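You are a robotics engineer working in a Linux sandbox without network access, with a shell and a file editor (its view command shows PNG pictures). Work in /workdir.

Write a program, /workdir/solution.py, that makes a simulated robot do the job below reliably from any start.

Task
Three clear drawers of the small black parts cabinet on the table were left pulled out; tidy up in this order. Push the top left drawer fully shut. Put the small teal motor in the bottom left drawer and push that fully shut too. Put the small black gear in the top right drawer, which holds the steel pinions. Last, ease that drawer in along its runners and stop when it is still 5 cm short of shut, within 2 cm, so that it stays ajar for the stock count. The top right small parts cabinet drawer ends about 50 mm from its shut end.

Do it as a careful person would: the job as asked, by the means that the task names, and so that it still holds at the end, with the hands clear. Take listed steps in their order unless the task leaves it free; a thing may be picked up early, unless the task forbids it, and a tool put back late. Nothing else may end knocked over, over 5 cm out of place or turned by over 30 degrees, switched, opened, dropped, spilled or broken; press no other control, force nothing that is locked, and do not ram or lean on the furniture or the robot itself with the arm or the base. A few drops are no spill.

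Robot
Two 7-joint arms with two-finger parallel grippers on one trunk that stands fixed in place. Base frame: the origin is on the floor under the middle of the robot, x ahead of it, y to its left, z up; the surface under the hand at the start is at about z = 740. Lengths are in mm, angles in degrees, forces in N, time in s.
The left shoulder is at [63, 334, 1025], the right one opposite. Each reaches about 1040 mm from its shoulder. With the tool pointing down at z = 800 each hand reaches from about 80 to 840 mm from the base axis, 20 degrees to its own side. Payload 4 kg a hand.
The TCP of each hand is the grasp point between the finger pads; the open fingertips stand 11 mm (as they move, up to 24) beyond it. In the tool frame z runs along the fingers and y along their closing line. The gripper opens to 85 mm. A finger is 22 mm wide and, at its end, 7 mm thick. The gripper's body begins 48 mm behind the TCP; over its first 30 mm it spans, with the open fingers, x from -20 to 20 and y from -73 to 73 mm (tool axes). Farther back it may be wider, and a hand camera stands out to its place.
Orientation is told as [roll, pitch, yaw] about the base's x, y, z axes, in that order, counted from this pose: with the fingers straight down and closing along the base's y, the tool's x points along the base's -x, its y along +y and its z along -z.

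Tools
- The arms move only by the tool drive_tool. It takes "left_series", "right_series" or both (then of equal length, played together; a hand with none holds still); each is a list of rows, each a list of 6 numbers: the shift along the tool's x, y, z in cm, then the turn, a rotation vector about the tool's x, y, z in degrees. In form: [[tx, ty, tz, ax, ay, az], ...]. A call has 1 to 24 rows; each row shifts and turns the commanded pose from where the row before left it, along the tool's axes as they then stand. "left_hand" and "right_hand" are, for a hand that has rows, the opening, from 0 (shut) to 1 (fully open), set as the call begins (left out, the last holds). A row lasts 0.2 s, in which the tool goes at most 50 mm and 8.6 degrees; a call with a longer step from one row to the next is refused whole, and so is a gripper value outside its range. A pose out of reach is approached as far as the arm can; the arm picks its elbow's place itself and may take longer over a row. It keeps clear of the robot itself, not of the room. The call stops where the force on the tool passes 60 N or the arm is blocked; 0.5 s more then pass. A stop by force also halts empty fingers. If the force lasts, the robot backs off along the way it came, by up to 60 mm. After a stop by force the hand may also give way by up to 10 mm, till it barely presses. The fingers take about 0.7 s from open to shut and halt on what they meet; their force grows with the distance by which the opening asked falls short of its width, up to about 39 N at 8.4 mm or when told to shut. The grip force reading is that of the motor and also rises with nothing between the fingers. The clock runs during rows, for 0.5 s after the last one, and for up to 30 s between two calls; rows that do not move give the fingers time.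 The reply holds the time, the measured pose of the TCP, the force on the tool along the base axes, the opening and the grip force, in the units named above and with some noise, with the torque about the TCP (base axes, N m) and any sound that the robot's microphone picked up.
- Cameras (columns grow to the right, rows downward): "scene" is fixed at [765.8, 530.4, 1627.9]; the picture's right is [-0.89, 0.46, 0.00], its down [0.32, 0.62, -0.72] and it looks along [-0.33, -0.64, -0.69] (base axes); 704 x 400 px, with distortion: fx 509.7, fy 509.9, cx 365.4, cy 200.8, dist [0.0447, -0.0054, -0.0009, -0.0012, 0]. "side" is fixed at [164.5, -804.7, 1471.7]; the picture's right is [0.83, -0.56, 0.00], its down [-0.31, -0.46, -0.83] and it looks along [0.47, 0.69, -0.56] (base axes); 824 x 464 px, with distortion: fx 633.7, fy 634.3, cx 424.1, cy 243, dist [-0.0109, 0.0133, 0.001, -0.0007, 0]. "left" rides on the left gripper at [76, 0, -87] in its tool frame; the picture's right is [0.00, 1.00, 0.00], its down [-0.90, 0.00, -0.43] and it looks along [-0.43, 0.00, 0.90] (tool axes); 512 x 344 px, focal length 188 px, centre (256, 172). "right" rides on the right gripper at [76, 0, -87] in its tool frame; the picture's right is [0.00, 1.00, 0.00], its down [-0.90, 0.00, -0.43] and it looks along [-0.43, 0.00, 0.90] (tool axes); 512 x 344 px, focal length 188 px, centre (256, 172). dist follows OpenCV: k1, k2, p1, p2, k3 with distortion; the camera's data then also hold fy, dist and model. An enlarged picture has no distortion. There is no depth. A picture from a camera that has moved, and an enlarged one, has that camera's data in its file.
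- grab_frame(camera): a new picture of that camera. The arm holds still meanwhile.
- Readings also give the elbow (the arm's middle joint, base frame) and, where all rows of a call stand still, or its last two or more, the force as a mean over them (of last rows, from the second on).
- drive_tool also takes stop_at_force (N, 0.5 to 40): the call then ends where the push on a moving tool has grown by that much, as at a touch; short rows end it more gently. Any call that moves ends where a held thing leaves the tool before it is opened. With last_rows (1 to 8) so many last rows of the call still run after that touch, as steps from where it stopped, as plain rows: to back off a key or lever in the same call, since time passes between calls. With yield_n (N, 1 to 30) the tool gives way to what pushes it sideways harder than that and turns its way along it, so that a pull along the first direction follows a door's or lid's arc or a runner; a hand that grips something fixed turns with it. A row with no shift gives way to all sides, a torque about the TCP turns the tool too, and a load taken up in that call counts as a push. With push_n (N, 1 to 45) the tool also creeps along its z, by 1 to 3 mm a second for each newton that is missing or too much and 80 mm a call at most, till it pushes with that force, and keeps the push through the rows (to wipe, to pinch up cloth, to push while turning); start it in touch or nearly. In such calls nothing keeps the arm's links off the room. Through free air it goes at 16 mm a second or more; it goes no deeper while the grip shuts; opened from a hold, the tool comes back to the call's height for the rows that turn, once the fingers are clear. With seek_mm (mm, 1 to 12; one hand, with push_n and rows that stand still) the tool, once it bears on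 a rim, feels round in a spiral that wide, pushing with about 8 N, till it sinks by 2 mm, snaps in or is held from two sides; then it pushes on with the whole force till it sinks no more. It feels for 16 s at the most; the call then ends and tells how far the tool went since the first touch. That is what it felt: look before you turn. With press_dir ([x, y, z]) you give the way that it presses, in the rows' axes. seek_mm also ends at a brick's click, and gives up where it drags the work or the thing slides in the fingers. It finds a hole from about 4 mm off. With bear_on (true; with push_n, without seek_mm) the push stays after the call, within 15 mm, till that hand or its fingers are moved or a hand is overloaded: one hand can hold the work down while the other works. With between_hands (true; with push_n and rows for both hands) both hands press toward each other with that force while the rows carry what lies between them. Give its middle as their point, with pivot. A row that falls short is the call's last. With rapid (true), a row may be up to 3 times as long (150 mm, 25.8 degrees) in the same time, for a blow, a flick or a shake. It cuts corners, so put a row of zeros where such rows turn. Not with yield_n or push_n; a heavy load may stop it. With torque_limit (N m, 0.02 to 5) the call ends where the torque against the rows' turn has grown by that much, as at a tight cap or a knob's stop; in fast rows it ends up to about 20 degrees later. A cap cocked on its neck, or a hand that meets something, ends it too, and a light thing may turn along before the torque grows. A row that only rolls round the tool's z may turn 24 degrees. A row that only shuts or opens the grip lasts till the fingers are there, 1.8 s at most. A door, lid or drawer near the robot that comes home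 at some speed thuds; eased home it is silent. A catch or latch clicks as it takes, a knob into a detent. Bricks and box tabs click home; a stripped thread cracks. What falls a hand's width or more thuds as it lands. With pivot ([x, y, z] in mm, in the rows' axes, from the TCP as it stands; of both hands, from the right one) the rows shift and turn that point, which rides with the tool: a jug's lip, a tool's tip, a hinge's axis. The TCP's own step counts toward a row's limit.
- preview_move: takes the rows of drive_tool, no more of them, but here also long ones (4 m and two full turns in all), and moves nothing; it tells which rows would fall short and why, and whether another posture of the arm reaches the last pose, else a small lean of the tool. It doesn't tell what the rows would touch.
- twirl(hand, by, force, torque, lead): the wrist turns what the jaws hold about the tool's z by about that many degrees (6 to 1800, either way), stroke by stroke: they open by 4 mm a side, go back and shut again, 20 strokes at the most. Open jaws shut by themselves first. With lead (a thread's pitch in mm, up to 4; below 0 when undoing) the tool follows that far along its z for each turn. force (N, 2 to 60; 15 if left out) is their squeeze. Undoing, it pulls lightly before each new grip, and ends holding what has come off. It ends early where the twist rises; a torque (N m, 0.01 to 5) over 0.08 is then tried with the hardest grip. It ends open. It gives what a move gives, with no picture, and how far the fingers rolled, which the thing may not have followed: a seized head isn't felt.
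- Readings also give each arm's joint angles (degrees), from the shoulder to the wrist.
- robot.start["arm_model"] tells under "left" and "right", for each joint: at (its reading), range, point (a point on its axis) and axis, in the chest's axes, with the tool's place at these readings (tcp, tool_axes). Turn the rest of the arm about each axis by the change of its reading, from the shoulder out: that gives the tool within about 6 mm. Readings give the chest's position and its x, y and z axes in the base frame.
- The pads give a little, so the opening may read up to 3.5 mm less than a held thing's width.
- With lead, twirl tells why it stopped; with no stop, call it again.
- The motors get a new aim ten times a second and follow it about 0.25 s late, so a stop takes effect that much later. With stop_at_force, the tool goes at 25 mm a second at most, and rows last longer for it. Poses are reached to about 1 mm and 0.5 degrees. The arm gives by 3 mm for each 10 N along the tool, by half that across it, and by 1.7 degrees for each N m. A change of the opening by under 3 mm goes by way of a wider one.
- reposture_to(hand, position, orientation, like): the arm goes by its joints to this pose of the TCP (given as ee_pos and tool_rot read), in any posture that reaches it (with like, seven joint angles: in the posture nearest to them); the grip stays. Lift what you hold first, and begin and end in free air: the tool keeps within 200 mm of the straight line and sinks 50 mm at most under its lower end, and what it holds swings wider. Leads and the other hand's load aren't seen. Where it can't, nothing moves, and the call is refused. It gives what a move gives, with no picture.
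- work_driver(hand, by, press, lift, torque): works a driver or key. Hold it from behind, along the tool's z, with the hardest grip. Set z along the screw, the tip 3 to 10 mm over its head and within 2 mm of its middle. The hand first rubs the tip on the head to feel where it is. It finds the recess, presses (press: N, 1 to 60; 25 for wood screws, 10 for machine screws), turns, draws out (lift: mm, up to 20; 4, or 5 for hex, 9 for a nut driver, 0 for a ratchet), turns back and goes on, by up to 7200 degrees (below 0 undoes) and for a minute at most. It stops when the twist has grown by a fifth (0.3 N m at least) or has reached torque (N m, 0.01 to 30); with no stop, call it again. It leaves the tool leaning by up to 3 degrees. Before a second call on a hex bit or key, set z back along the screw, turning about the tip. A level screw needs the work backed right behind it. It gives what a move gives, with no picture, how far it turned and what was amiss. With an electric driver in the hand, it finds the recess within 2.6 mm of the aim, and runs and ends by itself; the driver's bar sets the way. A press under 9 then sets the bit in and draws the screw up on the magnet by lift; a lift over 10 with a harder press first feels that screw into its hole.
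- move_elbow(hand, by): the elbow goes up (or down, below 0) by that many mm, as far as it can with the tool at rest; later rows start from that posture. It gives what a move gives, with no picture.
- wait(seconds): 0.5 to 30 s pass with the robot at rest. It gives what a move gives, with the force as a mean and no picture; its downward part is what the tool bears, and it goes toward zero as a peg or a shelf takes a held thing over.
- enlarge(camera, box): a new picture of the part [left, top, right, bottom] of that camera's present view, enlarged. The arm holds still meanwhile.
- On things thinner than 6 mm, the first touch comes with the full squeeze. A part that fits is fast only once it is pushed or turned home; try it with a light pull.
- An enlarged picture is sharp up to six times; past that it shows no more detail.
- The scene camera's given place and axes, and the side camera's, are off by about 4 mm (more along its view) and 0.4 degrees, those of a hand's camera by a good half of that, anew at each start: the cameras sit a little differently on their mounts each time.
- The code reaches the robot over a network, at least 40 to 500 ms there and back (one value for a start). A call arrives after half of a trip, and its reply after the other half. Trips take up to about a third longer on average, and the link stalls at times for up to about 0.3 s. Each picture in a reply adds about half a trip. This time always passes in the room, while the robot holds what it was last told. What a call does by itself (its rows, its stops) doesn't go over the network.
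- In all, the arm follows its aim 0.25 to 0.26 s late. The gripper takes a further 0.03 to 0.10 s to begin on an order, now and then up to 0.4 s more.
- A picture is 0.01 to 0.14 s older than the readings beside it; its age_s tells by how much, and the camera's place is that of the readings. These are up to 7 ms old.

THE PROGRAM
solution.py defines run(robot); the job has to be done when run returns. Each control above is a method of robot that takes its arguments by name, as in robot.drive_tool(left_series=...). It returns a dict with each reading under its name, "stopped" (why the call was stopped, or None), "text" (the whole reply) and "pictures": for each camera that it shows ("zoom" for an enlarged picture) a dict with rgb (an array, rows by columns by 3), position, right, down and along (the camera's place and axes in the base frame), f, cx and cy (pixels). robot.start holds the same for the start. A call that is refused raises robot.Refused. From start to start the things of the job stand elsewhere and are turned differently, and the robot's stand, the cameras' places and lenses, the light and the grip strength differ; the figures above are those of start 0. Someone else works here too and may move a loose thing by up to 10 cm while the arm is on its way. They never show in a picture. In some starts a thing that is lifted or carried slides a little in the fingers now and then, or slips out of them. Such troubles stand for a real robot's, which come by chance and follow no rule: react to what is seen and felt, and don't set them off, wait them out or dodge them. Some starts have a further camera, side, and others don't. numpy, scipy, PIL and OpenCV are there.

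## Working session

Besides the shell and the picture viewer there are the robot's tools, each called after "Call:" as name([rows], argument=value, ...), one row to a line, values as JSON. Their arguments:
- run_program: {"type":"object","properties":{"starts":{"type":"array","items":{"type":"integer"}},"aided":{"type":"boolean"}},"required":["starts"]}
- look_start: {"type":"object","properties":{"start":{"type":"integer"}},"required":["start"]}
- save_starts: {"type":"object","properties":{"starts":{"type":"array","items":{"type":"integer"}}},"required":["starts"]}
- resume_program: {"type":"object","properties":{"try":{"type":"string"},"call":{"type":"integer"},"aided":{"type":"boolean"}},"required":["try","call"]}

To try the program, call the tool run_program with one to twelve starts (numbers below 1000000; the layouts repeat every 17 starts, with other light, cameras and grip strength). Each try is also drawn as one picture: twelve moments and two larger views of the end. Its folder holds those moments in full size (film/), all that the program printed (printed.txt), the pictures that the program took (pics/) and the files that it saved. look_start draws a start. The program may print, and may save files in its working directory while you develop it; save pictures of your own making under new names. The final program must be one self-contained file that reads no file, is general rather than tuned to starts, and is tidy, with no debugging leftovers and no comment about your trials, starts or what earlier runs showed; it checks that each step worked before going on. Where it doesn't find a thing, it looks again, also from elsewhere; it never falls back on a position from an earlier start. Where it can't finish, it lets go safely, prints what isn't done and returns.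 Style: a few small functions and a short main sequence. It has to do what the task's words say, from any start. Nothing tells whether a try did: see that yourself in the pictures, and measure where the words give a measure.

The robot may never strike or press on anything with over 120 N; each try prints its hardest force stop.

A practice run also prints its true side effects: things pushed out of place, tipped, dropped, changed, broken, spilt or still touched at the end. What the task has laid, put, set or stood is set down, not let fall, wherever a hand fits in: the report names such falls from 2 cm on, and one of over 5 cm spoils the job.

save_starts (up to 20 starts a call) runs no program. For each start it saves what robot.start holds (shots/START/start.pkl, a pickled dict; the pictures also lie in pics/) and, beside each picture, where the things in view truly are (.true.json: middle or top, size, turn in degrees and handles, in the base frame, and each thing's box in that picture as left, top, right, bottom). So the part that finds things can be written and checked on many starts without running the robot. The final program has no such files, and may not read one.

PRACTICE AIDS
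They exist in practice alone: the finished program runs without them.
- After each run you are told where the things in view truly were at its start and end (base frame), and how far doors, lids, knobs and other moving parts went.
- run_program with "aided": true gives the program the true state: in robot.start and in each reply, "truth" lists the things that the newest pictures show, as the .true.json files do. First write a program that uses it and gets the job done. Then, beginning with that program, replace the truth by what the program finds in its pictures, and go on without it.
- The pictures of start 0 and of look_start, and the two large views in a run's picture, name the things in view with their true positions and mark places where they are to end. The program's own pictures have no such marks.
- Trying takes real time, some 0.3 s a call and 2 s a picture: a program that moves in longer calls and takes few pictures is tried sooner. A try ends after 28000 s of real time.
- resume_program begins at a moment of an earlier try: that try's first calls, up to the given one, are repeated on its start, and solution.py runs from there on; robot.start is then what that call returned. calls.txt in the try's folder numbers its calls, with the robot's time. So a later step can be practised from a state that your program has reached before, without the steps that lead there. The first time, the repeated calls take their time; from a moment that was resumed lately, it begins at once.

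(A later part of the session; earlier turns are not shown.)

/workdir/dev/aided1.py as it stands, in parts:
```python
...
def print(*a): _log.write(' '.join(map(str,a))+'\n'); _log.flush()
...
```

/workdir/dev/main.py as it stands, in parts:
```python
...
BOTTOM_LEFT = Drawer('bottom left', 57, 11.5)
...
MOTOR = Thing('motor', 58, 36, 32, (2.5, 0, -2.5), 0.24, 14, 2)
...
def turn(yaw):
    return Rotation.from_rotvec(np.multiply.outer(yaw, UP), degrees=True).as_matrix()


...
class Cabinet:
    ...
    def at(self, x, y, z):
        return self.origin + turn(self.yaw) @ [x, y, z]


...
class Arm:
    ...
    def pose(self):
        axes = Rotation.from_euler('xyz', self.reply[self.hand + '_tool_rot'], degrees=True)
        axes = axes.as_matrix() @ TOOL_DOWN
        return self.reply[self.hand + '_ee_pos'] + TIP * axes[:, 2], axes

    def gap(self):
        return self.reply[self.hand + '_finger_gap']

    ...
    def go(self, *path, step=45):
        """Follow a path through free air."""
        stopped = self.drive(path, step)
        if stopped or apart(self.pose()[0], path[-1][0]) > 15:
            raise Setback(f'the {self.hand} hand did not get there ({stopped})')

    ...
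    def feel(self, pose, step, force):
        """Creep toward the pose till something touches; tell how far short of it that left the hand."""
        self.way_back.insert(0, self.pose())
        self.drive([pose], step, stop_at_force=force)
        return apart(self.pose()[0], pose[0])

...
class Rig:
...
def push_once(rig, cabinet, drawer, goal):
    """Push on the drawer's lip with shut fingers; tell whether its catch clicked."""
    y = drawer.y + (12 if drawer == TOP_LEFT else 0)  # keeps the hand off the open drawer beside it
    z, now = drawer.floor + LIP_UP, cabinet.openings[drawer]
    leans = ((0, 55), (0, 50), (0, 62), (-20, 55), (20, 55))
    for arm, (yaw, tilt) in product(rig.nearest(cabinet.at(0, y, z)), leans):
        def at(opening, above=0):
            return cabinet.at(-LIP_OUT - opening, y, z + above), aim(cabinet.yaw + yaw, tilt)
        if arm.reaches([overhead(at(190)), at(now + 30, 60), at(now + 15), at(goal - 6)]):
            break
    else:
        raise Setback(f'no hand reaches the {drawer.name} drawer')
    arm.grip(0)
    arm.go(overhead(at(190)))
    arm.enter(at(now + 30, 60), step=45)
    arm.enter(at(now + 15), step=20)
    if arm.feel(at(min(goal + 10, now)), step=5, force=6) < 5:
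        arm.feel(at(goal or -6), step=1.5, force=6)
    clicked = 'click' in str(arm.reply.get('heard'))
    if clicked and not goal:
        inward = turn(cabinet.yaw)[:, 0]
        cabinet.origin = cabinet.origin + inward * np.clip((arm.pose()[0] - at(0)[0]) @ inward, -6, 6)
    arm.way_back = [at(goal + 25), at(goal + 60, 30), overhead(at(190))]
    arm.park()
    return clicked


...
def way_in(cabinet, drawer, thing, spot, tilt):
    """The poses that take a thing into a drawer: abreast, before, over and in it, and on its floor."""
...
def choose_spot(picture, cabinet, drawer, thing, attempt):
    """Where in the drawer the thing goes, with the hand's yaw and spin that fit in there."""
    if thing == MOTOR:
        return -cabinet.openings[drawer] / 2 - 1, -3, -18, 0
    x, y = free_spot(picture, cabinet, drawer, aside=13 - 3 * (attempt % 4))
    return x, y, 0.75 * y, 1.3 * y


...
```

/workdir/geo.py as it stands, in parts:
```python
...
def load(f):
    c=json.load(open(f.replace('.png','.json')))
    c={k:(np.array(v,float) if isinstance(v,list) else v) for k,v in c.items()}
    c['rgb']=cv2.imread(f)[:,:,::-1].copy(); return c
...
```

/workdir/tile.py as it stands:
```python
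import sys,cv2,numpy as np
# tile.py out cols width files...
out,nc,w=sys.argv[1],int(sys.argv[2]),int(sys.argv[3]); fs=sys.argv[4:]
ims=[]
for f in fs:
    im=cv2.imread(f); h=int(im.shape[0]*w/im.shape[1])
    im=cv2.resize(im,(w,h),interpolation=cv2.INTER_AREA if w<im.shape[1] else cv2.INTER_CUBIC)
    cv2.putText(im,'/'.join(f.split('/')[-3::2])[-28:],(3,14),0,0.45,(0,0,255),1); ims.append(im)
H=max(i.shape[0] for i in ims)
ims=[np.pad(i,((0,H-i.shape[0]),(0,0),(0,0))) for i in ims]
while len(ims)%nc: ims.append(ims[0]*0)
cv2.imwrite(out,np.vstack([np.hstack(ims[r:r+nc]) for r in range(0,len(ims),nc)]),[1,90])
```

View /workdir/runs/019_start87/film.png

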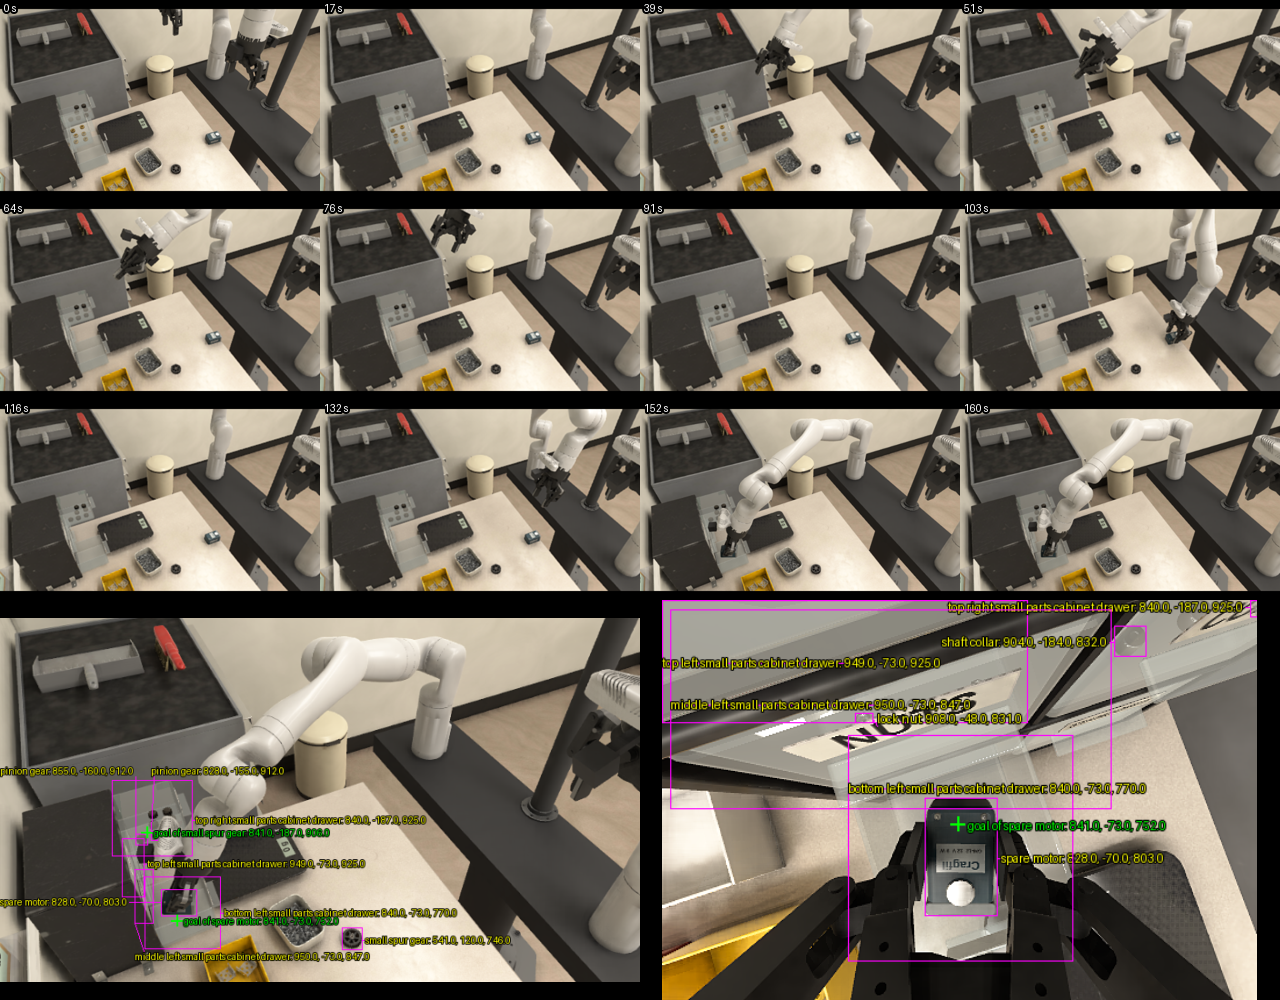

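```bash
cd /workdir && ls runs | tr '\n' ' ' | cut -c1-1500; echo; ls runs/018_start85; ls shots | wc -l; ls shots/0 shots/0/pics 2>/dev/null; ls; cat runs/018_start85/printed.txt
```

```text
002_start0 003_start0 004_start0 005_start0 006_start1 006_start11 006_start12 006_start5 006_start8 006_start9 007_start19 007_start20 007_start21 007_start23 007_start24 007_start27 007_start30 007_start31 007_start32 007_start33 008_start34 008_start42 009_start34 009_start35 009_start36 009_start37 009_start38 009_start39 010_start51 010_start52 010_start53 010_start54 010_start56 010_start60 011_start57 011_start58 011_start61 011_start62 011_start63 011_start64 011_start65 011_start66 012_start67 012_start68 012_start69 012_start70 012_start71 012_start72 012_start73 012_start76 012_start77 013_start73 013_start74 013_start75 013_start78 013_start79 013_start80 013_start81 013_start82 013_start83 013_start90 014_start1000 014_start1001 014_start1002 014_start1003 014_start1004 014_start1005 014_start1006 014_start1007 014_start1008 014_start1009 014_start1010 014_start1011 015_start1012 015_start1013 015_start1014 015_start1015 015_start1016 016_start1014 017_start85 017_start86 017_start87 017_start88 017_start93 017_start98 018_start85 018_start87 018_start88 018_start93 018_start97 018_start98 019_start87 

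calls.txt
film
film.png
log.txt
pics
printed.txt
rec.pkl
solution.py
17
shots/0:
pics
start.pkl

shots/0/pics:
000_left.json
000_left.png
000_left.true.json
000_right.json
000_right.png
000_right.true.json
000_scene.json
000_scene.png
000_scene.true.json
000_side.json
000_side.png
000_side.true.json
cal2.py
dev
geo.py
lib0.py
mont.py
obs.py
opt.py
opt2.py
opt3.py
opt4.py
opt5.py
pics
plan.py
recs.py
retries.py
runs
shots
solution.py
start0
summ.py
summ.sh
t1.py
t2.py
t3.py
t_acc.py
t_cal.py
t_coarse.py
t_col.py
t_col2.py
t_cov.py
t_cov2.py
t_dbg.py
t_false.py
t_label.py
t_label2.py
t_m1.py
t_m2.py
t_m3.py
t_m4.py
t_m5.py
t_m6.py
t_off.py
t_scale.py
t_spill.py
t_spoke.py
t_spoke2.py
t_spots.py
t_spots2.py
t_thing.py
t_thr.py
tile.py
v
vis.py
Done; the top right drawer is open by 49 mm.
```

```bash
cd /workdir && python3 tile.py v/a.jpg 2 700 runs/019_start87/pics/128_right.png runs/019_start87/pics/129_scene.png
```

```text
(no output)
```

View /workdir/v/a.jpg

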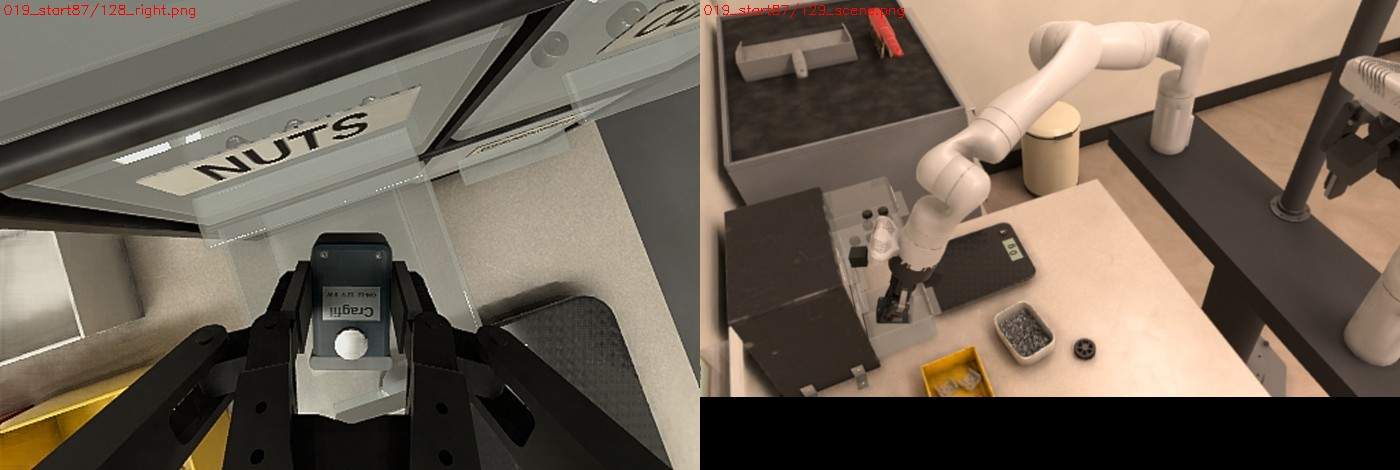

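```bash
cd /workdir && cat > t_org.py <<'EOF'
import json, glob, re, numpy as np
def truth(n):
    T={}
    for f in glob.glob(f'shots/{n}/pics/*.true.json'):
        d=json.load(open(f))
        for t in (d if isinstance(d,list) else d.get('things',d)):
            T[t['name']]=t
    return T
print(json.dumps(truth(2)['top left small parts cabinet drawer']))
for d in sorted(glob.glob('runs/01[0-8]_start*')):
    try: L=open(d+'/log.txt').read()
    except: continue
    s=int(d.split('start')[1]); T=truth(s%17)
    t=T.get('top left small parts cabinet drawer')
    m=re.findall(r"read_labels.*?'\[(.*?), (.*?)\] yaw (\S+) \[(.*?)\]",L)
    me=re.findall(r"mount_error.*?\] (\[.*\])",L)
    dn=re.findall(r"plan_grasp.*?'(\w+)', 'az'.*'lean', (\d+).*'down', \[(.*?)\]",L)
    print(d[5:], s%17, t and t['centre'], [x[:3] for x in m[1:3]], m[2][3] if len(m)>2 else '', dn[:1])
EOF
python3 t_org.py | cut -c1-260
```

```text
{"name": "top left small parts cabinet drawer", "centre": [870.0, -73.0, 925.0], "handles": [[792.0, -73.0, 941.0]], "moves": "slides", "axis": [-1.0, 0.0, 0.0], "now": 80.0, "shut_open": [0.0, 117.0], "box": [173, 285, 215, 321]}
010_start51 0 [820.0, -223.0, 925.0] [('832.5', '-277.5', '0.0'), ('830.5', '-281.0', '0.0')] 77.5, 109.5, 109.5 [('right', '20', '781.6, -229.4, 770.7')]
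010_start52 1 [920.0, -23.0, 925.0] [('930.5', '-81.5', '0.0'), ('931.7', '-81.5', '0.0')] -1.0, 110.5, 110.5 [('left', '26', '881.2, -29.7, 771.7')]
010_start53 2 [870.0, -73.0, 925.0] [('879.0', '-129.5', '0.0'), ('878.7', '-129.0', '0.0')] 0.5, 109.5, 109.0 [('right', '20', '832.3, -77.9, 770.7')]
010_start54 3 [770.0, -73.0, 925.0] [('778.0', '-131.5', '0.0'), ('777.2', '-131.5', '0.0')] 0.5, 109.0, 107.5 [('left', '20', '732.0, -79.9, 770.7')]
010_start56 5 [820.0, 177.0, 925.0] [('831.0', '120.5', '-0.5'), ('831.3', '120.5', '0.0')] 0.0, 110.5, 110.0 [('left', '20', '780.3, 172.6, 770.7')]
010_start60 9 [920.0, -423.0, 925.0] [('929.0', '-479.0', '0.0'), ('930.0', '-482.0', '0.0')] 78.5, 109.0, 109.0 [('right', '20', '881.5, -430.4, 770.7')]
011_start57 6 [870.0, -73.0, 925.0] [('879.5', '-131.0', '0.0'), ('879.1', '-130.5', '0.0')] 0.5, 109.5, 109.0 [('right', '20', '831.7, -79.4, 770.7')]
011_start58 7 [920.0, -23.0, 925.0] [('928.1', '-80.8', '0.0'), ('927.6', '-82.3', '-0.5')] 0.0, 109.0, 108.5 [('left', '26', '882.3, -29.0, 771.7')]
011_start61 10 [920.0, -23.0, 925.0] [('933.5', '-79.5', '-0.5'), ('934.4', '-79.0', '0.5')] -1.5, 112.0, 112.5 [('left', '26', '881.1, -27.2, 771.7')]
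011_start62 11 [770.0, 27.0, 925.0] [('780.3', '-31.5', '0.0'), ('780.4', '-31.5', '0.0')] 0.0, 110.0, 110.0 [('left', '20', '731.3, 20.1, 770.7')]
011_start63 12 [920.0, 77.0, 925.0] [('930.5', '18.5', '-0.5'), ('929.9', '19.0', '-0.5')] 0.5, 110.0, 110.0 [('left', '20', '881.7, 70.5, 770.7')]
011_start64 13 [870.0, -173.0, 925.0] [('879.0', '-231.0', '0.0'), ('879.8', '-231.5', '0.0')] 0.0, 109.5, 109.0 [('right', '20', '830.9, -179.4, 770.7')]
011_start65 14 [870.0, 327.0, 925.0] [('880.5', '271.5', '0.0'), ('881.4', '271.5', '-0.5')] 0.5, 110.5, 111.5 [('left', '20', '831.5, 323.1, 770.7')]
011_start66 15 [870.0, -173.0, 925.0] [('882.5', '-231.5', '0.0'), ('883.6', '-231.5', '0.0')] -1.5, 111.0, 111.5 [('right', '20', '831.4, -179.9, 770.7')]
012_start67 16 [820.0, -223.0, 925.0] [('831.2', '-282.2', '-0.5'), ('831.6', '-281.2', '0.0')] 0.0, 110.5, 110.0 [('right', '20', '781.7, -230.2, 770.7')]
012_start68 0 [820.0, -223.0, 925.0] [('834.0', '-282.0', '-0.5'), ('834.2', '-280.5', '0.5')] -1.0, 111.0, 111.0 [('right', '20', '780.5, -229.9, 770.7')]
012_start69 1 [920.0, -23.0, 925.0] [('927.0', '-81.0', '0.0'), ('927.3', '-81.5', '0.0')] 0.0, 109.0, 108.0 [('left', '26', '882.1, -29.2, 771.7')]
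012_start70 2 [870.0, -73.0, 925.0] [('883.0', '-130.8', '0.0'), ('883.5', '-130.8', '0.0')] -0.5, 110.5, 111.0 [('left', '20', '831.0, -79.1, 770.7')]
012_start71 3 [770.0, -73.0, 925.0] [('779.0', '-131.0', '0.0'), ('784.0', '-132.5', '-0.5')] 81.0, 111.0, 111.0 [('left', '20', '730.6, -80.4, 770.7')]
012_start72 4 [770.0, -73.0, 925.0] [('780.0', '-130.5', '0.0'), ('779.6', '-130.0', '0.0')] -0.5, 110.0, 109.5 [('left', '20', '730.9, -78.9, 770.7')]
012_start73 5 [820.0, 177.0, 925.0] [('831.4', '119.7', '0.0'), ('830.1', '119.7', '0.0')] 0.5, 109.5, 109.0 []
012_start76 8 [776.0, -454.0, 925.0] [('734.8', '-533.5', '-54.0'), ('742.1', '-509.5', '-46.0')] 82.0, 113.5, 110.5 [('right', '20', '744.0, -432.0, 770.7')]
012_start77 9 [920.0, -423.0, 925.0] [('931.0', '-481.0', '0.0'), ('930.9', '-480.5', '0.0')] -1.0, 110.0, 109.5 [('right', '20', '880.8, -429.4, 770.7')]
013_start73 5 [820.0, 177.0, 925.0] [('831.3', '119.0', '-0.5'), ('830.8', '119.5', '0.0')] 1.0, 110.0, 109.5 [('left', '20', '781.5, 171.0, 770.7')]
013_start74 6 [870.0, -73.0, 925.0] [('879.5', '-131.5', '0.0'), ('880.0', '-131.5', '0.0')] 0.0, 109.5, 108.5 [('right', '20', '831.6, -79.9, 770.7')]
013_start75 7 [920.0, -23.0, 925.0] [('931.5', '-78.5', '0.5'), ('933.0', '-79.0', '0.5')] -0.5, 110.5, 110.5 [('left', '26', '881.1, -27.2, 771.7')]
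013_start78 10 [920.0, -23.0, 925.0] [('931.5', '-80.5', '0.0'), ('932.3', '-80.5', '0.0')] -1.5, 110.0, 110.0 [('left', '26', '880.0, -28.7, 771.7')]
013_start79 11 [770.0, 27.0, 925.0] [('781.0', '-31.5', '0.0'), ('781.5', '-32.0', '0.0')] 0.0, 110.0, 110.0 [('left', '20', '731.4, 20.1, 770.7')]
013_start80 12 [920.0, 77.0, 925.0] [('930.5', '21.0', '0.0'), ('930.4', '21.0', '0.0')] 0.0, 109.5, 109.5 [('left', '20', '882.0, 72.6, 770.7')]
013_start81 13 [870.0, -173.0, 925.0] [('881.8', '-228.9', '0.0'), ('882.8', '-229.4', '0.0')] -1.0, 111.0, 111.0 [('right', '20', '830.6, -177.3, 770.7')]
013_start82 14 [870.0, 327.0, 925.0] [('881.0', '273.0', '0.0'), ('880.5', '273.5', '0.0')] 0.0, 109.5, 110.5 [('left', '20', '832.1, 324.6, 770.7')]
013_start83 15 [870.0, -173.0, 925.0] [('878.5', '-230.0', '0.0'), ('878.7', '-230.0', '0.0')] -1.0, 109.0, 109.5 [('right', '20', '831.6, -178.4, 770.7')]
013_start90 5 [820.0, 177.0, 925.0] [('834.4', '120.2', '-0.5'), ('834.0', '121.3', '0.5')] 0.0, 111.0, 112.0 [('left', '20', '780.7, 172.3, 770.7')]
016_start1014 11 [770.0, 27.0, 925.0] []  []
017_start85 0 [820.0, -223.0, 925.0] [('829.2', '-280.2', '0.0'), ('829.4', '-280.2', '0.0')] 0.0, 109.5, 109.0 [('right', '20', '781.5, -228.6, 770.7')]
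017_start86 1 [920.0, -23.0, 925.0] [('929.5', '-81.5', '0.0'), ('929.6', '-81.5', '0.0')] -0.5, 109.5, 109.0 [('left', '26', '881.1, -29.7, 771.7')]
017_start87 2 [870.0, -73.0, 925.0] [('886.0', '-128.0', '-0.5'), ('885.0', '-127.5', '0.0')] -1.5, 111.5, 111.0 [('right', '20', '837.0, -76.0, 770.7')]
017_start88 3 [770.0, -73.0, 925.0] [('781.0', '-130.5', '0.0'), ('781.2', '-130.0', '0.5')] 0.5, 110.5, 109.0 [('left', '20', '731.2, -78.9, 770.7')]
017_start93 8 [776.0, -454.0, 925.0] [('711.8', '-509.1', '-53.5'), ('752.0', '-516.5', '-45.5')] 98.5, 0.0, 127.5 [('right', '20', '744.3, -432.3, 770.7')]
017_start98 13 [870.0, -173.0, 925.0] [('884.5', '-230.0', '-0.5'), ('885.0', '-229.5', '0.0')] -0.5, 112.0, 112.0 [('right', '20', '829.3, -177.9, 770.7')]
018_start85 0 [820.0, -223.0, 925.0] [('829.9', '-280.4', '0.0'), ('829.9', '-280.4', '0.0')] 0.0, 109.5, 109.0 [('right', '20', '781.9, -228.8, 770.7')]
018_start87 2 [870.0, -73.0, 925.0] [('886.5', '-127.5', '-0.5'), ('886.0', '-127.5', '0.0')] -2.0, 112.0, 111.0 [('right', '20', '837.3, -75.4, 770.7')]
018_start88 3 [770.0, -73.0, 925.0] [('781.0', '-130.5', '0.0'), ('780.5', '-130.0', '0.5')] 0.5, 110.0, 109.0 [('left', '20', '730.8, -78.9, 770.7')]
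018_start93 8 [776.0, -454.0, 925.0] [('746.9', '-504.3', '-44.0'), ('752.0', '-516.5', '-45.5')] 98.5, 0.0, 127.5 [('right', '20', '744.4, -433.1, 770.7')]
018_start97 12 [920.0, 77.0, 925.0] [('934.2', '19.0', '-0.5'), ('933.9', '19.5', '0.0')] 1.0, 110.5, 110.5 [('left', '20', '881.9, 71.1, 770.7')]
018_start98 13 [870.0, -173.0, 925.0] [('884.5', '-229.5', '-0.5'), ('885.2', '-229.5', '0.0')] -1.5, 112.0, 111.0 [('right', '20', '829.5, -177.4, 770.7')]
```

```bash
cd /workdir && cat > dev/probe.py <<'EOF'


def run(robot):
    arm = Arm(robot, 'right')
    cab = Cabinet(np.array([880, -130, 740.0]), 0, {BOTTOM_LEFT: 110})
    first = True
    for x, y in [(-56, -3), (-52, -3), (-60, -3), (-64, -3), (-68, -3), (-60, -7), (-60, 1), (-56, -7), (-56, 1), (-60, 5), (-60, -11)]:
        *approach, over, inside, down = way_in(cab, BOTTOM_LEFT, MOTOR, (x, y, -18, 0), 28)
        if first:
            arm.go(*approach, step=30); first = False
        arm.go(over)
        s = arm.feel(inside, 4, 3)
        f1 = arm.reply['right_ft_force']
        t = arm.feel(down, 2, 2.5) if s < 4 else -1
        print(x, y, 'short of inside', round(s, 1), f1, 'of down', round(t, 1), arm.reply['right_ft_force'], arm.gap())
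        arm.way_back = []
        arm.go(over, step=12)
EOF
cat dev/main.py dev/probe.py > solution.py
```

```text
(no output)
```

Call:
resume_program(try="018_start87", call=97, aided=true)

```text
start 87: the program ran to its end; ended at 227 s after 42 calls; force stops 0; side effects: spare motor is still touched; parts cabinet drawer6 is still touched; picture: runs/020_start87/film.png
truly, at the start (base frame, mm): top left small parts cabinet drawer middle [870.0, -73.0, 925.0], slid to 80.0 (shut 0.0, open 117.0); spare motor middle [326.0, 60.0, 756.0], turned 83.0 degrees; bottom left small parts cabinet drawer inside top [841.0, -73.0, 752.0], turned -90.0 degrees; bottom left small parts cabinet drawer middle [840.0, -73.0, 770.0], slid to 110.0 (shut 0.0, open 117.0); small spur gear middle [541.0, 120.0, 746.0], turned 85.0 degrees; top right small parts cabinet drawer inside top [841.0, -187.0, 906.0], turned -90.0 degrees; top right small parts cabinet drawer middle [840.0, -187.0, 925.0], slid to 110.0 (shut 0.0, open 117.0); parts scale tare button middle [574.0, -205.0, 759.0], slid to -0.0 (shut 0.0, open 2.0)
truly, at the end (base frame, mm): top left small parts cabinet drawer middle [950.0, -73.0, 925.0], slid to -0.0 (shut 0.0, open 117.0); spare motor middle [816.0, -79.0, 839.0], turned 72.0 degrees; bottom left small parts cabinet drawer inside top [840.0, -73.0, 752.0], turned -90.0 degrees; bottom left small parts cabinet drawer middle [839.0, -73.0, 770.0], slid to 111.1 (shut 0.0, open 117.0); small spur gear middle [541.0, 120.0, 746.0], turned 85.0 degrees; top right small parts cabinet drawer inside top [840.0, -187.0, 906.0], turned -90.0 degrees; top right small parts cabinet drawer middle [838.0, -187.0, 925.0], slid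 to 112.0 (shut 0.0, open 117.0); pinion gear middle [826.0, -155.0, 912.0], turned 85.0 degrees; pinion gear middle [795.0, -157.0, 912.0], turned 115.0 degrees; pinion gear middle [853.0, -160.0, 912.0], turned -178.0 degrees; bearing bush middle [906.0, -70.0, 910.0], turned -134.0 degrees; lock nut middle [906.0, -73.0, 831.0], turned 90.0 degrees; bearing bush middle [904.0, -105.0, 910.0], turned -62.0 degrees; lock nut middle [905.0, -106.0, 831.0], turned -9.0 degrees; bearing bush middle [905.0, -43.0, 910.0], turned -159.0 degrees; lock nut middle [908.0, -48.0, 831.0], turned -42.0 degrees
truly, parts that move: top left small parts cabinet drawer slides from 0 (shut) to 117 (open) mm: 80 at the start, -0 to 80 on the way, -0 at the end; bottom left small parts cabinet drawer slides from 0 (shut) to 117 (open) mm: 110 at the start, 108.2 to 111.2 on the way, 111.1 at the end; top right small parts cabinet drawer slides from 0 (shut) to 117 (open) mm: 110 at the start, 108.1 to 112 on the way, 112 at the end; parts scale tare button slides from 0 (shut) to 2 (open) mm: -0 at the start, -0 to -0 on the way, -0 at the end; middle left small parts cabinet drawer slides from 0 (shut) to 117 (open) mm: 0 at the start, 0 to 0 on the way, 0 at the end
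-56 -3 short of inside 0.6 [0.0, 0.8, -0.7] of down 8.5 [0.5, -0.4, -0.7] 37.5
-52 -3 short of inside 1.2 [-0.2, -0.4, -2.6] of down 8.4 [0.6, -0.9, -0.4] 37.5
-60 -3 short of inside 1.6 [0.6, -1.4, -1.8] of down 8.4 [0.0, -0.2, -0.5] 37.5
-64 -3 short of inside 0.9 [0.3, -1.0, -1.3] of down 8.2 [-0.4, -0.5, -0.1] 37.5
-68 -3 short of inside 0.7 [0.1, 0.0, -1.6] of down 8.3 [0.4, -0.1, -0.1] 37.5
-60 -7 short of inside 42.5 [0.3, 2.6, -1.6] of down -1 [0.3, 2.6, -1.6] 37.5
-60 1 short of inside 2.9 [0.7, 0.2, -0.8] of down 11.4 [1.1, 0.9, -0.9] 37.5
-56 -7 short of inside 44.8 [1.2, 2.7, -2.4] of down -1 [1.2, 2.7, -2.4] 37.5
-56 1 short of inside 0.8 [-0.8, -0.5, -1.7] of down 11.2 [0.0, 0.4, 0.5] 37.5
-60 5 short of inside 1.2 [-0.2, 0.3, -0.9] of down 11.3 [0.8, 0.9, 0.3] 37.5
-60 -11 short of inside 44.6 [0.0, 1.0, -1.9] of down -1 [0.0, 1.0, -1.9] 37.2
```

```bash
cd /workdir && grep -A14 "plan_grasp" runs/017_start86/log.txt | head -18 | cut -c1-150; grep -A14 "plan_grasp" runs/018_start97/log.txt | head -18 | cut -c1-150
cat > dev/probe.py <<'EOF'


def run(robot):
    hand = 'left' if robot.start['left_finger_gap'] < 60 else 'right'
    arm = Arm(robot, hand)
    cab = Cabinet(np.array([*ORIGIN, 740.0]), 0, {BOTTOM_LEFT: 110})
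    first = True
    for x, y in [(-60, 1), (-60, 5), (-60, 8), (-60, 11), (-52, 1), (-52, 5), (-68, 1), (-68, 5), (-72, 1), (-60, -3), (-52, -3), (-68, -3), (-60, -5), (-48, 1)]:
        *approach, over, inside, down = way_in(cab, BOTTOM_LEFT, MOTOR, (x, y, -18, 0), TILT)
        if first:
            arm.go(approach[-1], step=30); first = False
        arm.go(over)
        f0 = arm.reply[hand + '_ft_force']
        s = arm.feel(inside, 4, 3)
        t = arm.feel(down, 2, 2.5) if s < 4 else -1
        print(x, y, 'F over', f0, 'short of inside', round(s, 1), 'of down', round(t, 1), arm.gap())
        arm.way_back = []
        arm.go(over, step=12)
ORIGIN, TILT = (930, -80), 34
EOF
cat dev/main.py dev/probe.py > solution.py
```

```text
plan_grasp[#54 0.0s] ('left', 'az', -2, 'lean', 26, 'tilt', 15, 'down', [881.1, -29.7, 771.7], 'legs', 5)
  #55 t=100.5 l go [470.3, 236.9, 979.0] gap 85.1 j [8, 2, -10, 120, 14, 34, -27] elb 1447  
  #56 t=101.8 l grip [471.3, 236.9, 978.8] gap 56.5 j [8, 2, -10, 120, 14, 34, -27] elb 1447  
  #57 t=103.3 l go [469.3, 237.9, 832.7] gap 56.5 j [34, 21, 20, 136, 45, -1, -60] elb 1413  
recognise[#59 0.1s] ('motor', 'near', [464.0, 238.0, 740.0], 'YES', [463.0, 238.5, 740.0], 0.0, 0.59, ([460.0, 239.0, 756.0], 89.0, 0))
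  #60 t=105.2 l go [472.5, 238.8, 814.3] gap 56.5 j [41, 26, 28, 136, 42, -6, -60] elb 1403  
  #61 t=108.6 l feel [472.1, 237.4, 760.1] gap 56.5 j [44, 38, 35, 139, 35, -21, -57] elb 1354  
recognise[#63 0.1s] ('motor', 'near', [463.0, 238.0, 740.0], 'YES', [462.5, 239.0, 740.0], -2.0, 0.54, ([460.0, 239.0, 756.0], 89.0, 0))
  #64 t=111.0 l grip [472.2, 237.4, 760.5] gap 37.9 j [44, 38, 35, 139, 35, -21, -57] elb 1354  
  #65 t=112.7 l go [472.6, 236.4, 840.5] gap 37.9 j [34, 20, 19, 134, 41, 2, -59] elb 1419  
  #66 t=116.1 l go [719.8, 23.1, 849.5] gap 37.9 j [22, 46, -10, 83, 34, 22, -37] elb 1319  
  #67 t=118.1 l go [881.9, -30.2, 853.0] gap 37.9 j [21, 73, -22, 24, 29, 52, -15] elb 1152  
  #68 t=119.6 l go [879.8, -29.3, 807.0] gap 37.9 j [21, 74, -20, 29, 30, 46, -18] elb 1139  
  #69 t=123.3 l feel [880.1, -30.6, 781.7] gap 37.9 j [21, 76, -20, 28, 30, 44, -18] elb 1127 stopped in row 15 (left hand): touch 
  #70 t=124.5 l grip [881.4, -29.2, 782.7] gap 45.1 j [21, 76, -20, 28, 30, 44, -18] elb 1128  
--
plan_grasp[#116 0.2s] ('right', 'az', 36, 'lean', 25, 'tilt', 15, 'down', [907.5, -150.6, 915.2], 'legs', 5)
  #117 t=203.8 r go [578.9, 49.8, 966.4] gap 85.0 j [27, 32, -15, 81, 12, 44, -8] elb 1386  
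plan_grasp[#54 0.0s] ('left', 'az', -64, 'lean', 20, 'tilt', 15, 'down', [881.9, 71.1, 770.7], 'legs', 5)
  #55 t=95.2 l go [458.6, 139.8, 977.0] gap 85.5 j [3, 12, -13, 106, -16, 50, 57] elb 1436  
  #56 t=96.4 l grip [458.6, 139.9, 977.1] gap 56.5 j [3, 12, -13, 106, -16, 50, 57] elb 1437  
  #57 t=97.7 l go [460.5, 141.0, 832.8] gap 56.5 j [2, 27, -16, 119, -20, 22, 66] elb 1404  
recognise[#59 0.1s] ('motor', 'near', [456.0, 148.0, 740.0], 'YES', [457.0, 143.5, 740.0], -64.0, 0.52, ([455.0, 145.0, 756.0], -154.0, 0))
  #60 t=98.9 l go [461.0, 135.7, 812.6] gap 56.5 j [2, 30, -17, 120, -20, 18, 66] elb 1389  
  #61 t=102.2 l feel [460.5, 136.1, 757.1] gap 56.5 j [0, 39, -20, 122, -20, 8, 69] elb 1354  
recognise[#63 0.1s] ('motor', 'near', [457.0, 144.0, 740.0], 'YES', [456.5, 144.0, 740.0], -63.5, 0.39, ([455.0, 145.0, 756.0], -154.0, 0))
  #64 t=104.3 l grip [460.5, 136.1, 757.3] gap 38.3 j [0, 39, -20, 122, -20, 8, 69] elb 1354  
  #65 t=105.9 l go [460.9, 135.8, 838.0] gap 38.3 j [1, 27, -17, 119, -18, 23, 64] elb 1402  
  #66 t=109.6 l go [720.6, 125.4, 850.7] gap 38.3 j [23, 43, 11, 85, -19, 26, 17] elb 1332  
  #67 t=111.4 l go [880.9, 69.5, 849.3] gap 38.3 j [21, 69, 16, 27, -18, 57, 6] elb 1173  
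  #68 t=113.5 l go [882.9, 72.4, 805.4] gap 38.3 j [20, 71, 15, 31, -18, 51, 8] elb 1159  
  #69 t=117.4 l feel [881.6, 70.5, 778.7] gap 38.3 j [21, 73, 14, 32, -18, 48, 7] elb 1148 stopped in row 17 (left hand): touch 
  #70 t=118.4 l grip [882.2, 70.7, 779.3] gap 45.2 j [21, 73, 14, 32, -18, 48, 7] elb 1147  
--
plan_grasp[#117 0.3s] ('right', 'az', 50, 'lean', 34, 'tilt', 15, 'down', [910.2, -49.4, 916.5], 'legs', 5)
  #118 t=197.9 r go [557.2, 259.5, 969.6] gap 85.4 j [40, 44, -20, 64, 21, 41, -12] elb 1328  
```

Call:
resume_program(try="017_start86", call=66, aided=true)

```text
start 86: the program ran to its end; ended at 249 s after 56 calls; force stops 0; side effects: spare motor is still touched; picture: runs/021_start86/film.png
truly, at the start (base frame, mm): top left small parts cabinet drawer middle [920.0, -23.0, 925.0], slid to 80.0 (shut 0.0, open 117.0); spare motor middle [460.0, 239.0, 756.0], turned 89.0 degrees; bottom left small parts cabinet drawer inside top [891.0, -23.0, 752.0], turned -90.0 degrees; bottom left small parts cabinet drawer middle [890.0, -23.0, 770.0], slid to 110.0 (shut 0.0, open 117.0); small spur gear middle [578.0, 51.0, 746.0], turned -109.0 degrees; top right small parts cabinet drawer inside top [891.0, -137.0, 906.0], turned -90.0 degrees; top right small parts cabinet drawer middle [890.0, -137.0, 925.0], slid to 110.0 (shut 0.0, open 117.0)
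truly, at the end (base frame, mm): top left small parts cabinet drawer middle [1000.0, -23.0, 925.0], slid to -0.0 (shut 0.0, open 117.0); spare motor middle [879.0, -21.0, 845.0], turned 72.0 degrees; bottom left small parts cabinet drawer inside top [890.0, -23.0, 752.0], turned -90.0 degrees; bottom left small parts cabinet drawer middle [889.0, -23.0, 770.0], slid to 111.1 (shut 0.0, open 117.0); small spur gear middle [578.0, 51.0, 746.0], turned -109.0 degrees; top right small parts cabinet drawer inside top [891.0, -137.0, 906.0], turned -90.0 degrees; top right small parts cabinet drawer middle [890.0, -137.0, 925.0], slid to 110.0 (shut 0.0, open 117.0); bearing bush middle [956.0, -20.0, 910.0], turned -134.0 degrees; pinion gear middle [848.0, -107.0, 912.0], turned 115.0 degrees; bearing bush middle [983.0, -23.0, 910.0], turned 162.0 degrees; bearing bush middle [988.0, -52.0, 910.0], turned -58.0 degrees; pinion gear middle [877.0, -137.0, 912.0], turned -113.0 degrees; middle left small parts cabinet drawer middle [1000.0, -23.0, 847.0], slid to 0.0 (shut 0.0, open 117.0); pinion gear middle [873.0, -167.0, 912.0], turned -37.0 degrees; middle right small parts cabinet drawer middle [1000.0, -137.0, 847.0], slid to 0.0 (shut 0.0, open 117.0); bottom right small parts cabinet drawer middle [1000.0, -137.0, 770.0], slid to 0.0 (shut 0.0, open 117.0)
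truly, parts that move: top left small parts cabinet drawer slides from 0 (shut) to 117 (open) mm: 80 at the start, -0 to 80 on the way, -0 at the end; bottom left small parts cabinet drawer slides from 0 (shut) to 117 (open) mm: 110 at the start, 109.9 to 111.2 on the way, 111.1 at the end; top right small parts cabinet drawer slides from 0 (shut) to 117 (open) mm: 110 at the start, 110 to 110 on the way, 110 at the end; parts scale tare button slides from 0 (shut) to 2 (open) mm: -0 at the start, -0 to -0 on the way, -0 at the end; middle left small parts cabinet drawer slides from 0 (shut) to 117 (open) mm: 0 at the start, 0 to 0 on the way, 0 at the end; middle right small parts cabinet drawer slides from 0 (shut) to 117 (open) mm: 0 at the start, 0 to 0 on the way, 0 at the end; bottom right small parts cabinet drawer slides from 0 (shut) to 117 (open) mm: 0 at the start, 0 to 0 on the way, 0 at the end
-60 1 F over [0.6, -1.0, -1.1] short of inside 0.8 of down 11.9 37.9
-60 5 F over [-0.3, -0.5, -2.2] short of inside 0.5 of down 11.4 37.9
-60 8 F over [-0.5, 1.6, -2.9] short of inside 1.4 of down 12.3 37.9
-60 11 F over [0.7, 0.6, -2.4] short of inside 2.4 of down 13.8 37.9
-52 1 F over [0.8, 1.1, -1.3] short of inside 2.2 of down 12.0 37.9
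-52 5 F over [-0.5, -0.5, -1.8] short of inside 0.7 of down 11.2 37.9
-68 1 F over [0.2, -0.2, -1.3] short of inside 1.6 of down 11.8 37.9
-68 5 F over [0.4, -0.6, -1.2] short of inside 0.7 of down 16.3 37.9
-72 1 F over [0.8, 0.0, -1.5] short of inside 33.4 of down -1 37.9
-60 -3 F over [-1.1, 0.0, -1.1] short of inside 1.1 of down 11.6 37.9
-52 -3 F over [0.3, 0.1, -0.8] short of inside 0.7 of down 11.1 37.9
-68 -3 F over [-0.7, 0.5, -2.5] short of inside 2.5 of down 12.2 37.9
-60 -5 F over [0.9, 0.2, -1.6] short of inside 3.0 of down 10.4 37.9
-48 1 F over [-0.1, 0.4, -1.8] short of inside 1.4 of down 12.1 37.9
```

```bash
cd /workdir && cp dev/main.py dev/main_v5.py && python3 - <<'EOF'
s=open('dev/main.py').read()
old=s[s.index("    if arm.feel(at(min(goal + 10, now)), step=5, force=6) < 5:"):s.index("    arm.way_back = [at(goal + 25)")]
new='''    clicked = False
    for opening, step in ((min(goal + 12, now), 5), (goal or -12, 1.5)):
        short = arm.feel(at(opening), step, force=6)
        clicked |= 'click' in str(arm.reply.get('heard'))
        if short > 5:
            break
    if clicked and not goal:  # touch tells where the front is more exactly than sight
        inward = turn(cabinet.yaw)[:, 0]
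        cabinet.origin = cabinet.origin + inward * np.clip((arm.pose()[0] - at(0)[0]) @ inward, -10, 10)
'''
s=s.replace(old,new)
s=s.replace('''        return -cabinet.openings[drawer] / 2 - 1, -3, -18, 0
''','''        x, y = ((-4, 2), (-4, 2), (-9, 6), (1, 2), (-4, -2))[attempt % 5]
        return x - cabinet.openings[drawer] / 2, y, -18, 0
''')
open('dev/main.py','w').write(s)
EOF
diff dev/main_v5.py dev/main.py; cat dev/main.py dev/harness.py > solution.py
```

```text
558,561c558,564
<     if arm.feel(at(min(goal + 10, now)), step=5, force=6) < 5:
<         arm.feel(at(goal or -6), step=1.5, force=6)
<     clicked = 'click' in str(arm.reply.get('heard'))
<     if clicked and not goal:
---
>     clicked = False
>     for opening, step in ((min(goal + 12, now), 5), (goal or -12, 1.5)):
>         short = arm.feel(at(opening), step, force=6)
>         clicked |= 'click' in str(arm.reply.get('heard'))
>         if short > 5:
>             break
>     if clicked and not goal:  # touch tells where the front is more exactly than sight
563c566
<         cabinet.origin = cabinet.origin + inward * np.clip((arm.pose()[0] - at(0)[0]) @ inward, -6, 6)
---
>         cabinet.origin = cabinet.origin + inward * np.clip((arm.pose()[0] - at(0)[0]) @ inward, -10, 10)
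602c605,606
<         return -cabinet.openings[drawer] / 2 - 1, -3, -18, 0
---
>         x, y = ((-4, 2), (-4, 2), (-9, 6), (1, 2), (-4, -2))[attempt % 5]
>         return x - cabinet.openings[drawer] / 2, y, -18, 0
```

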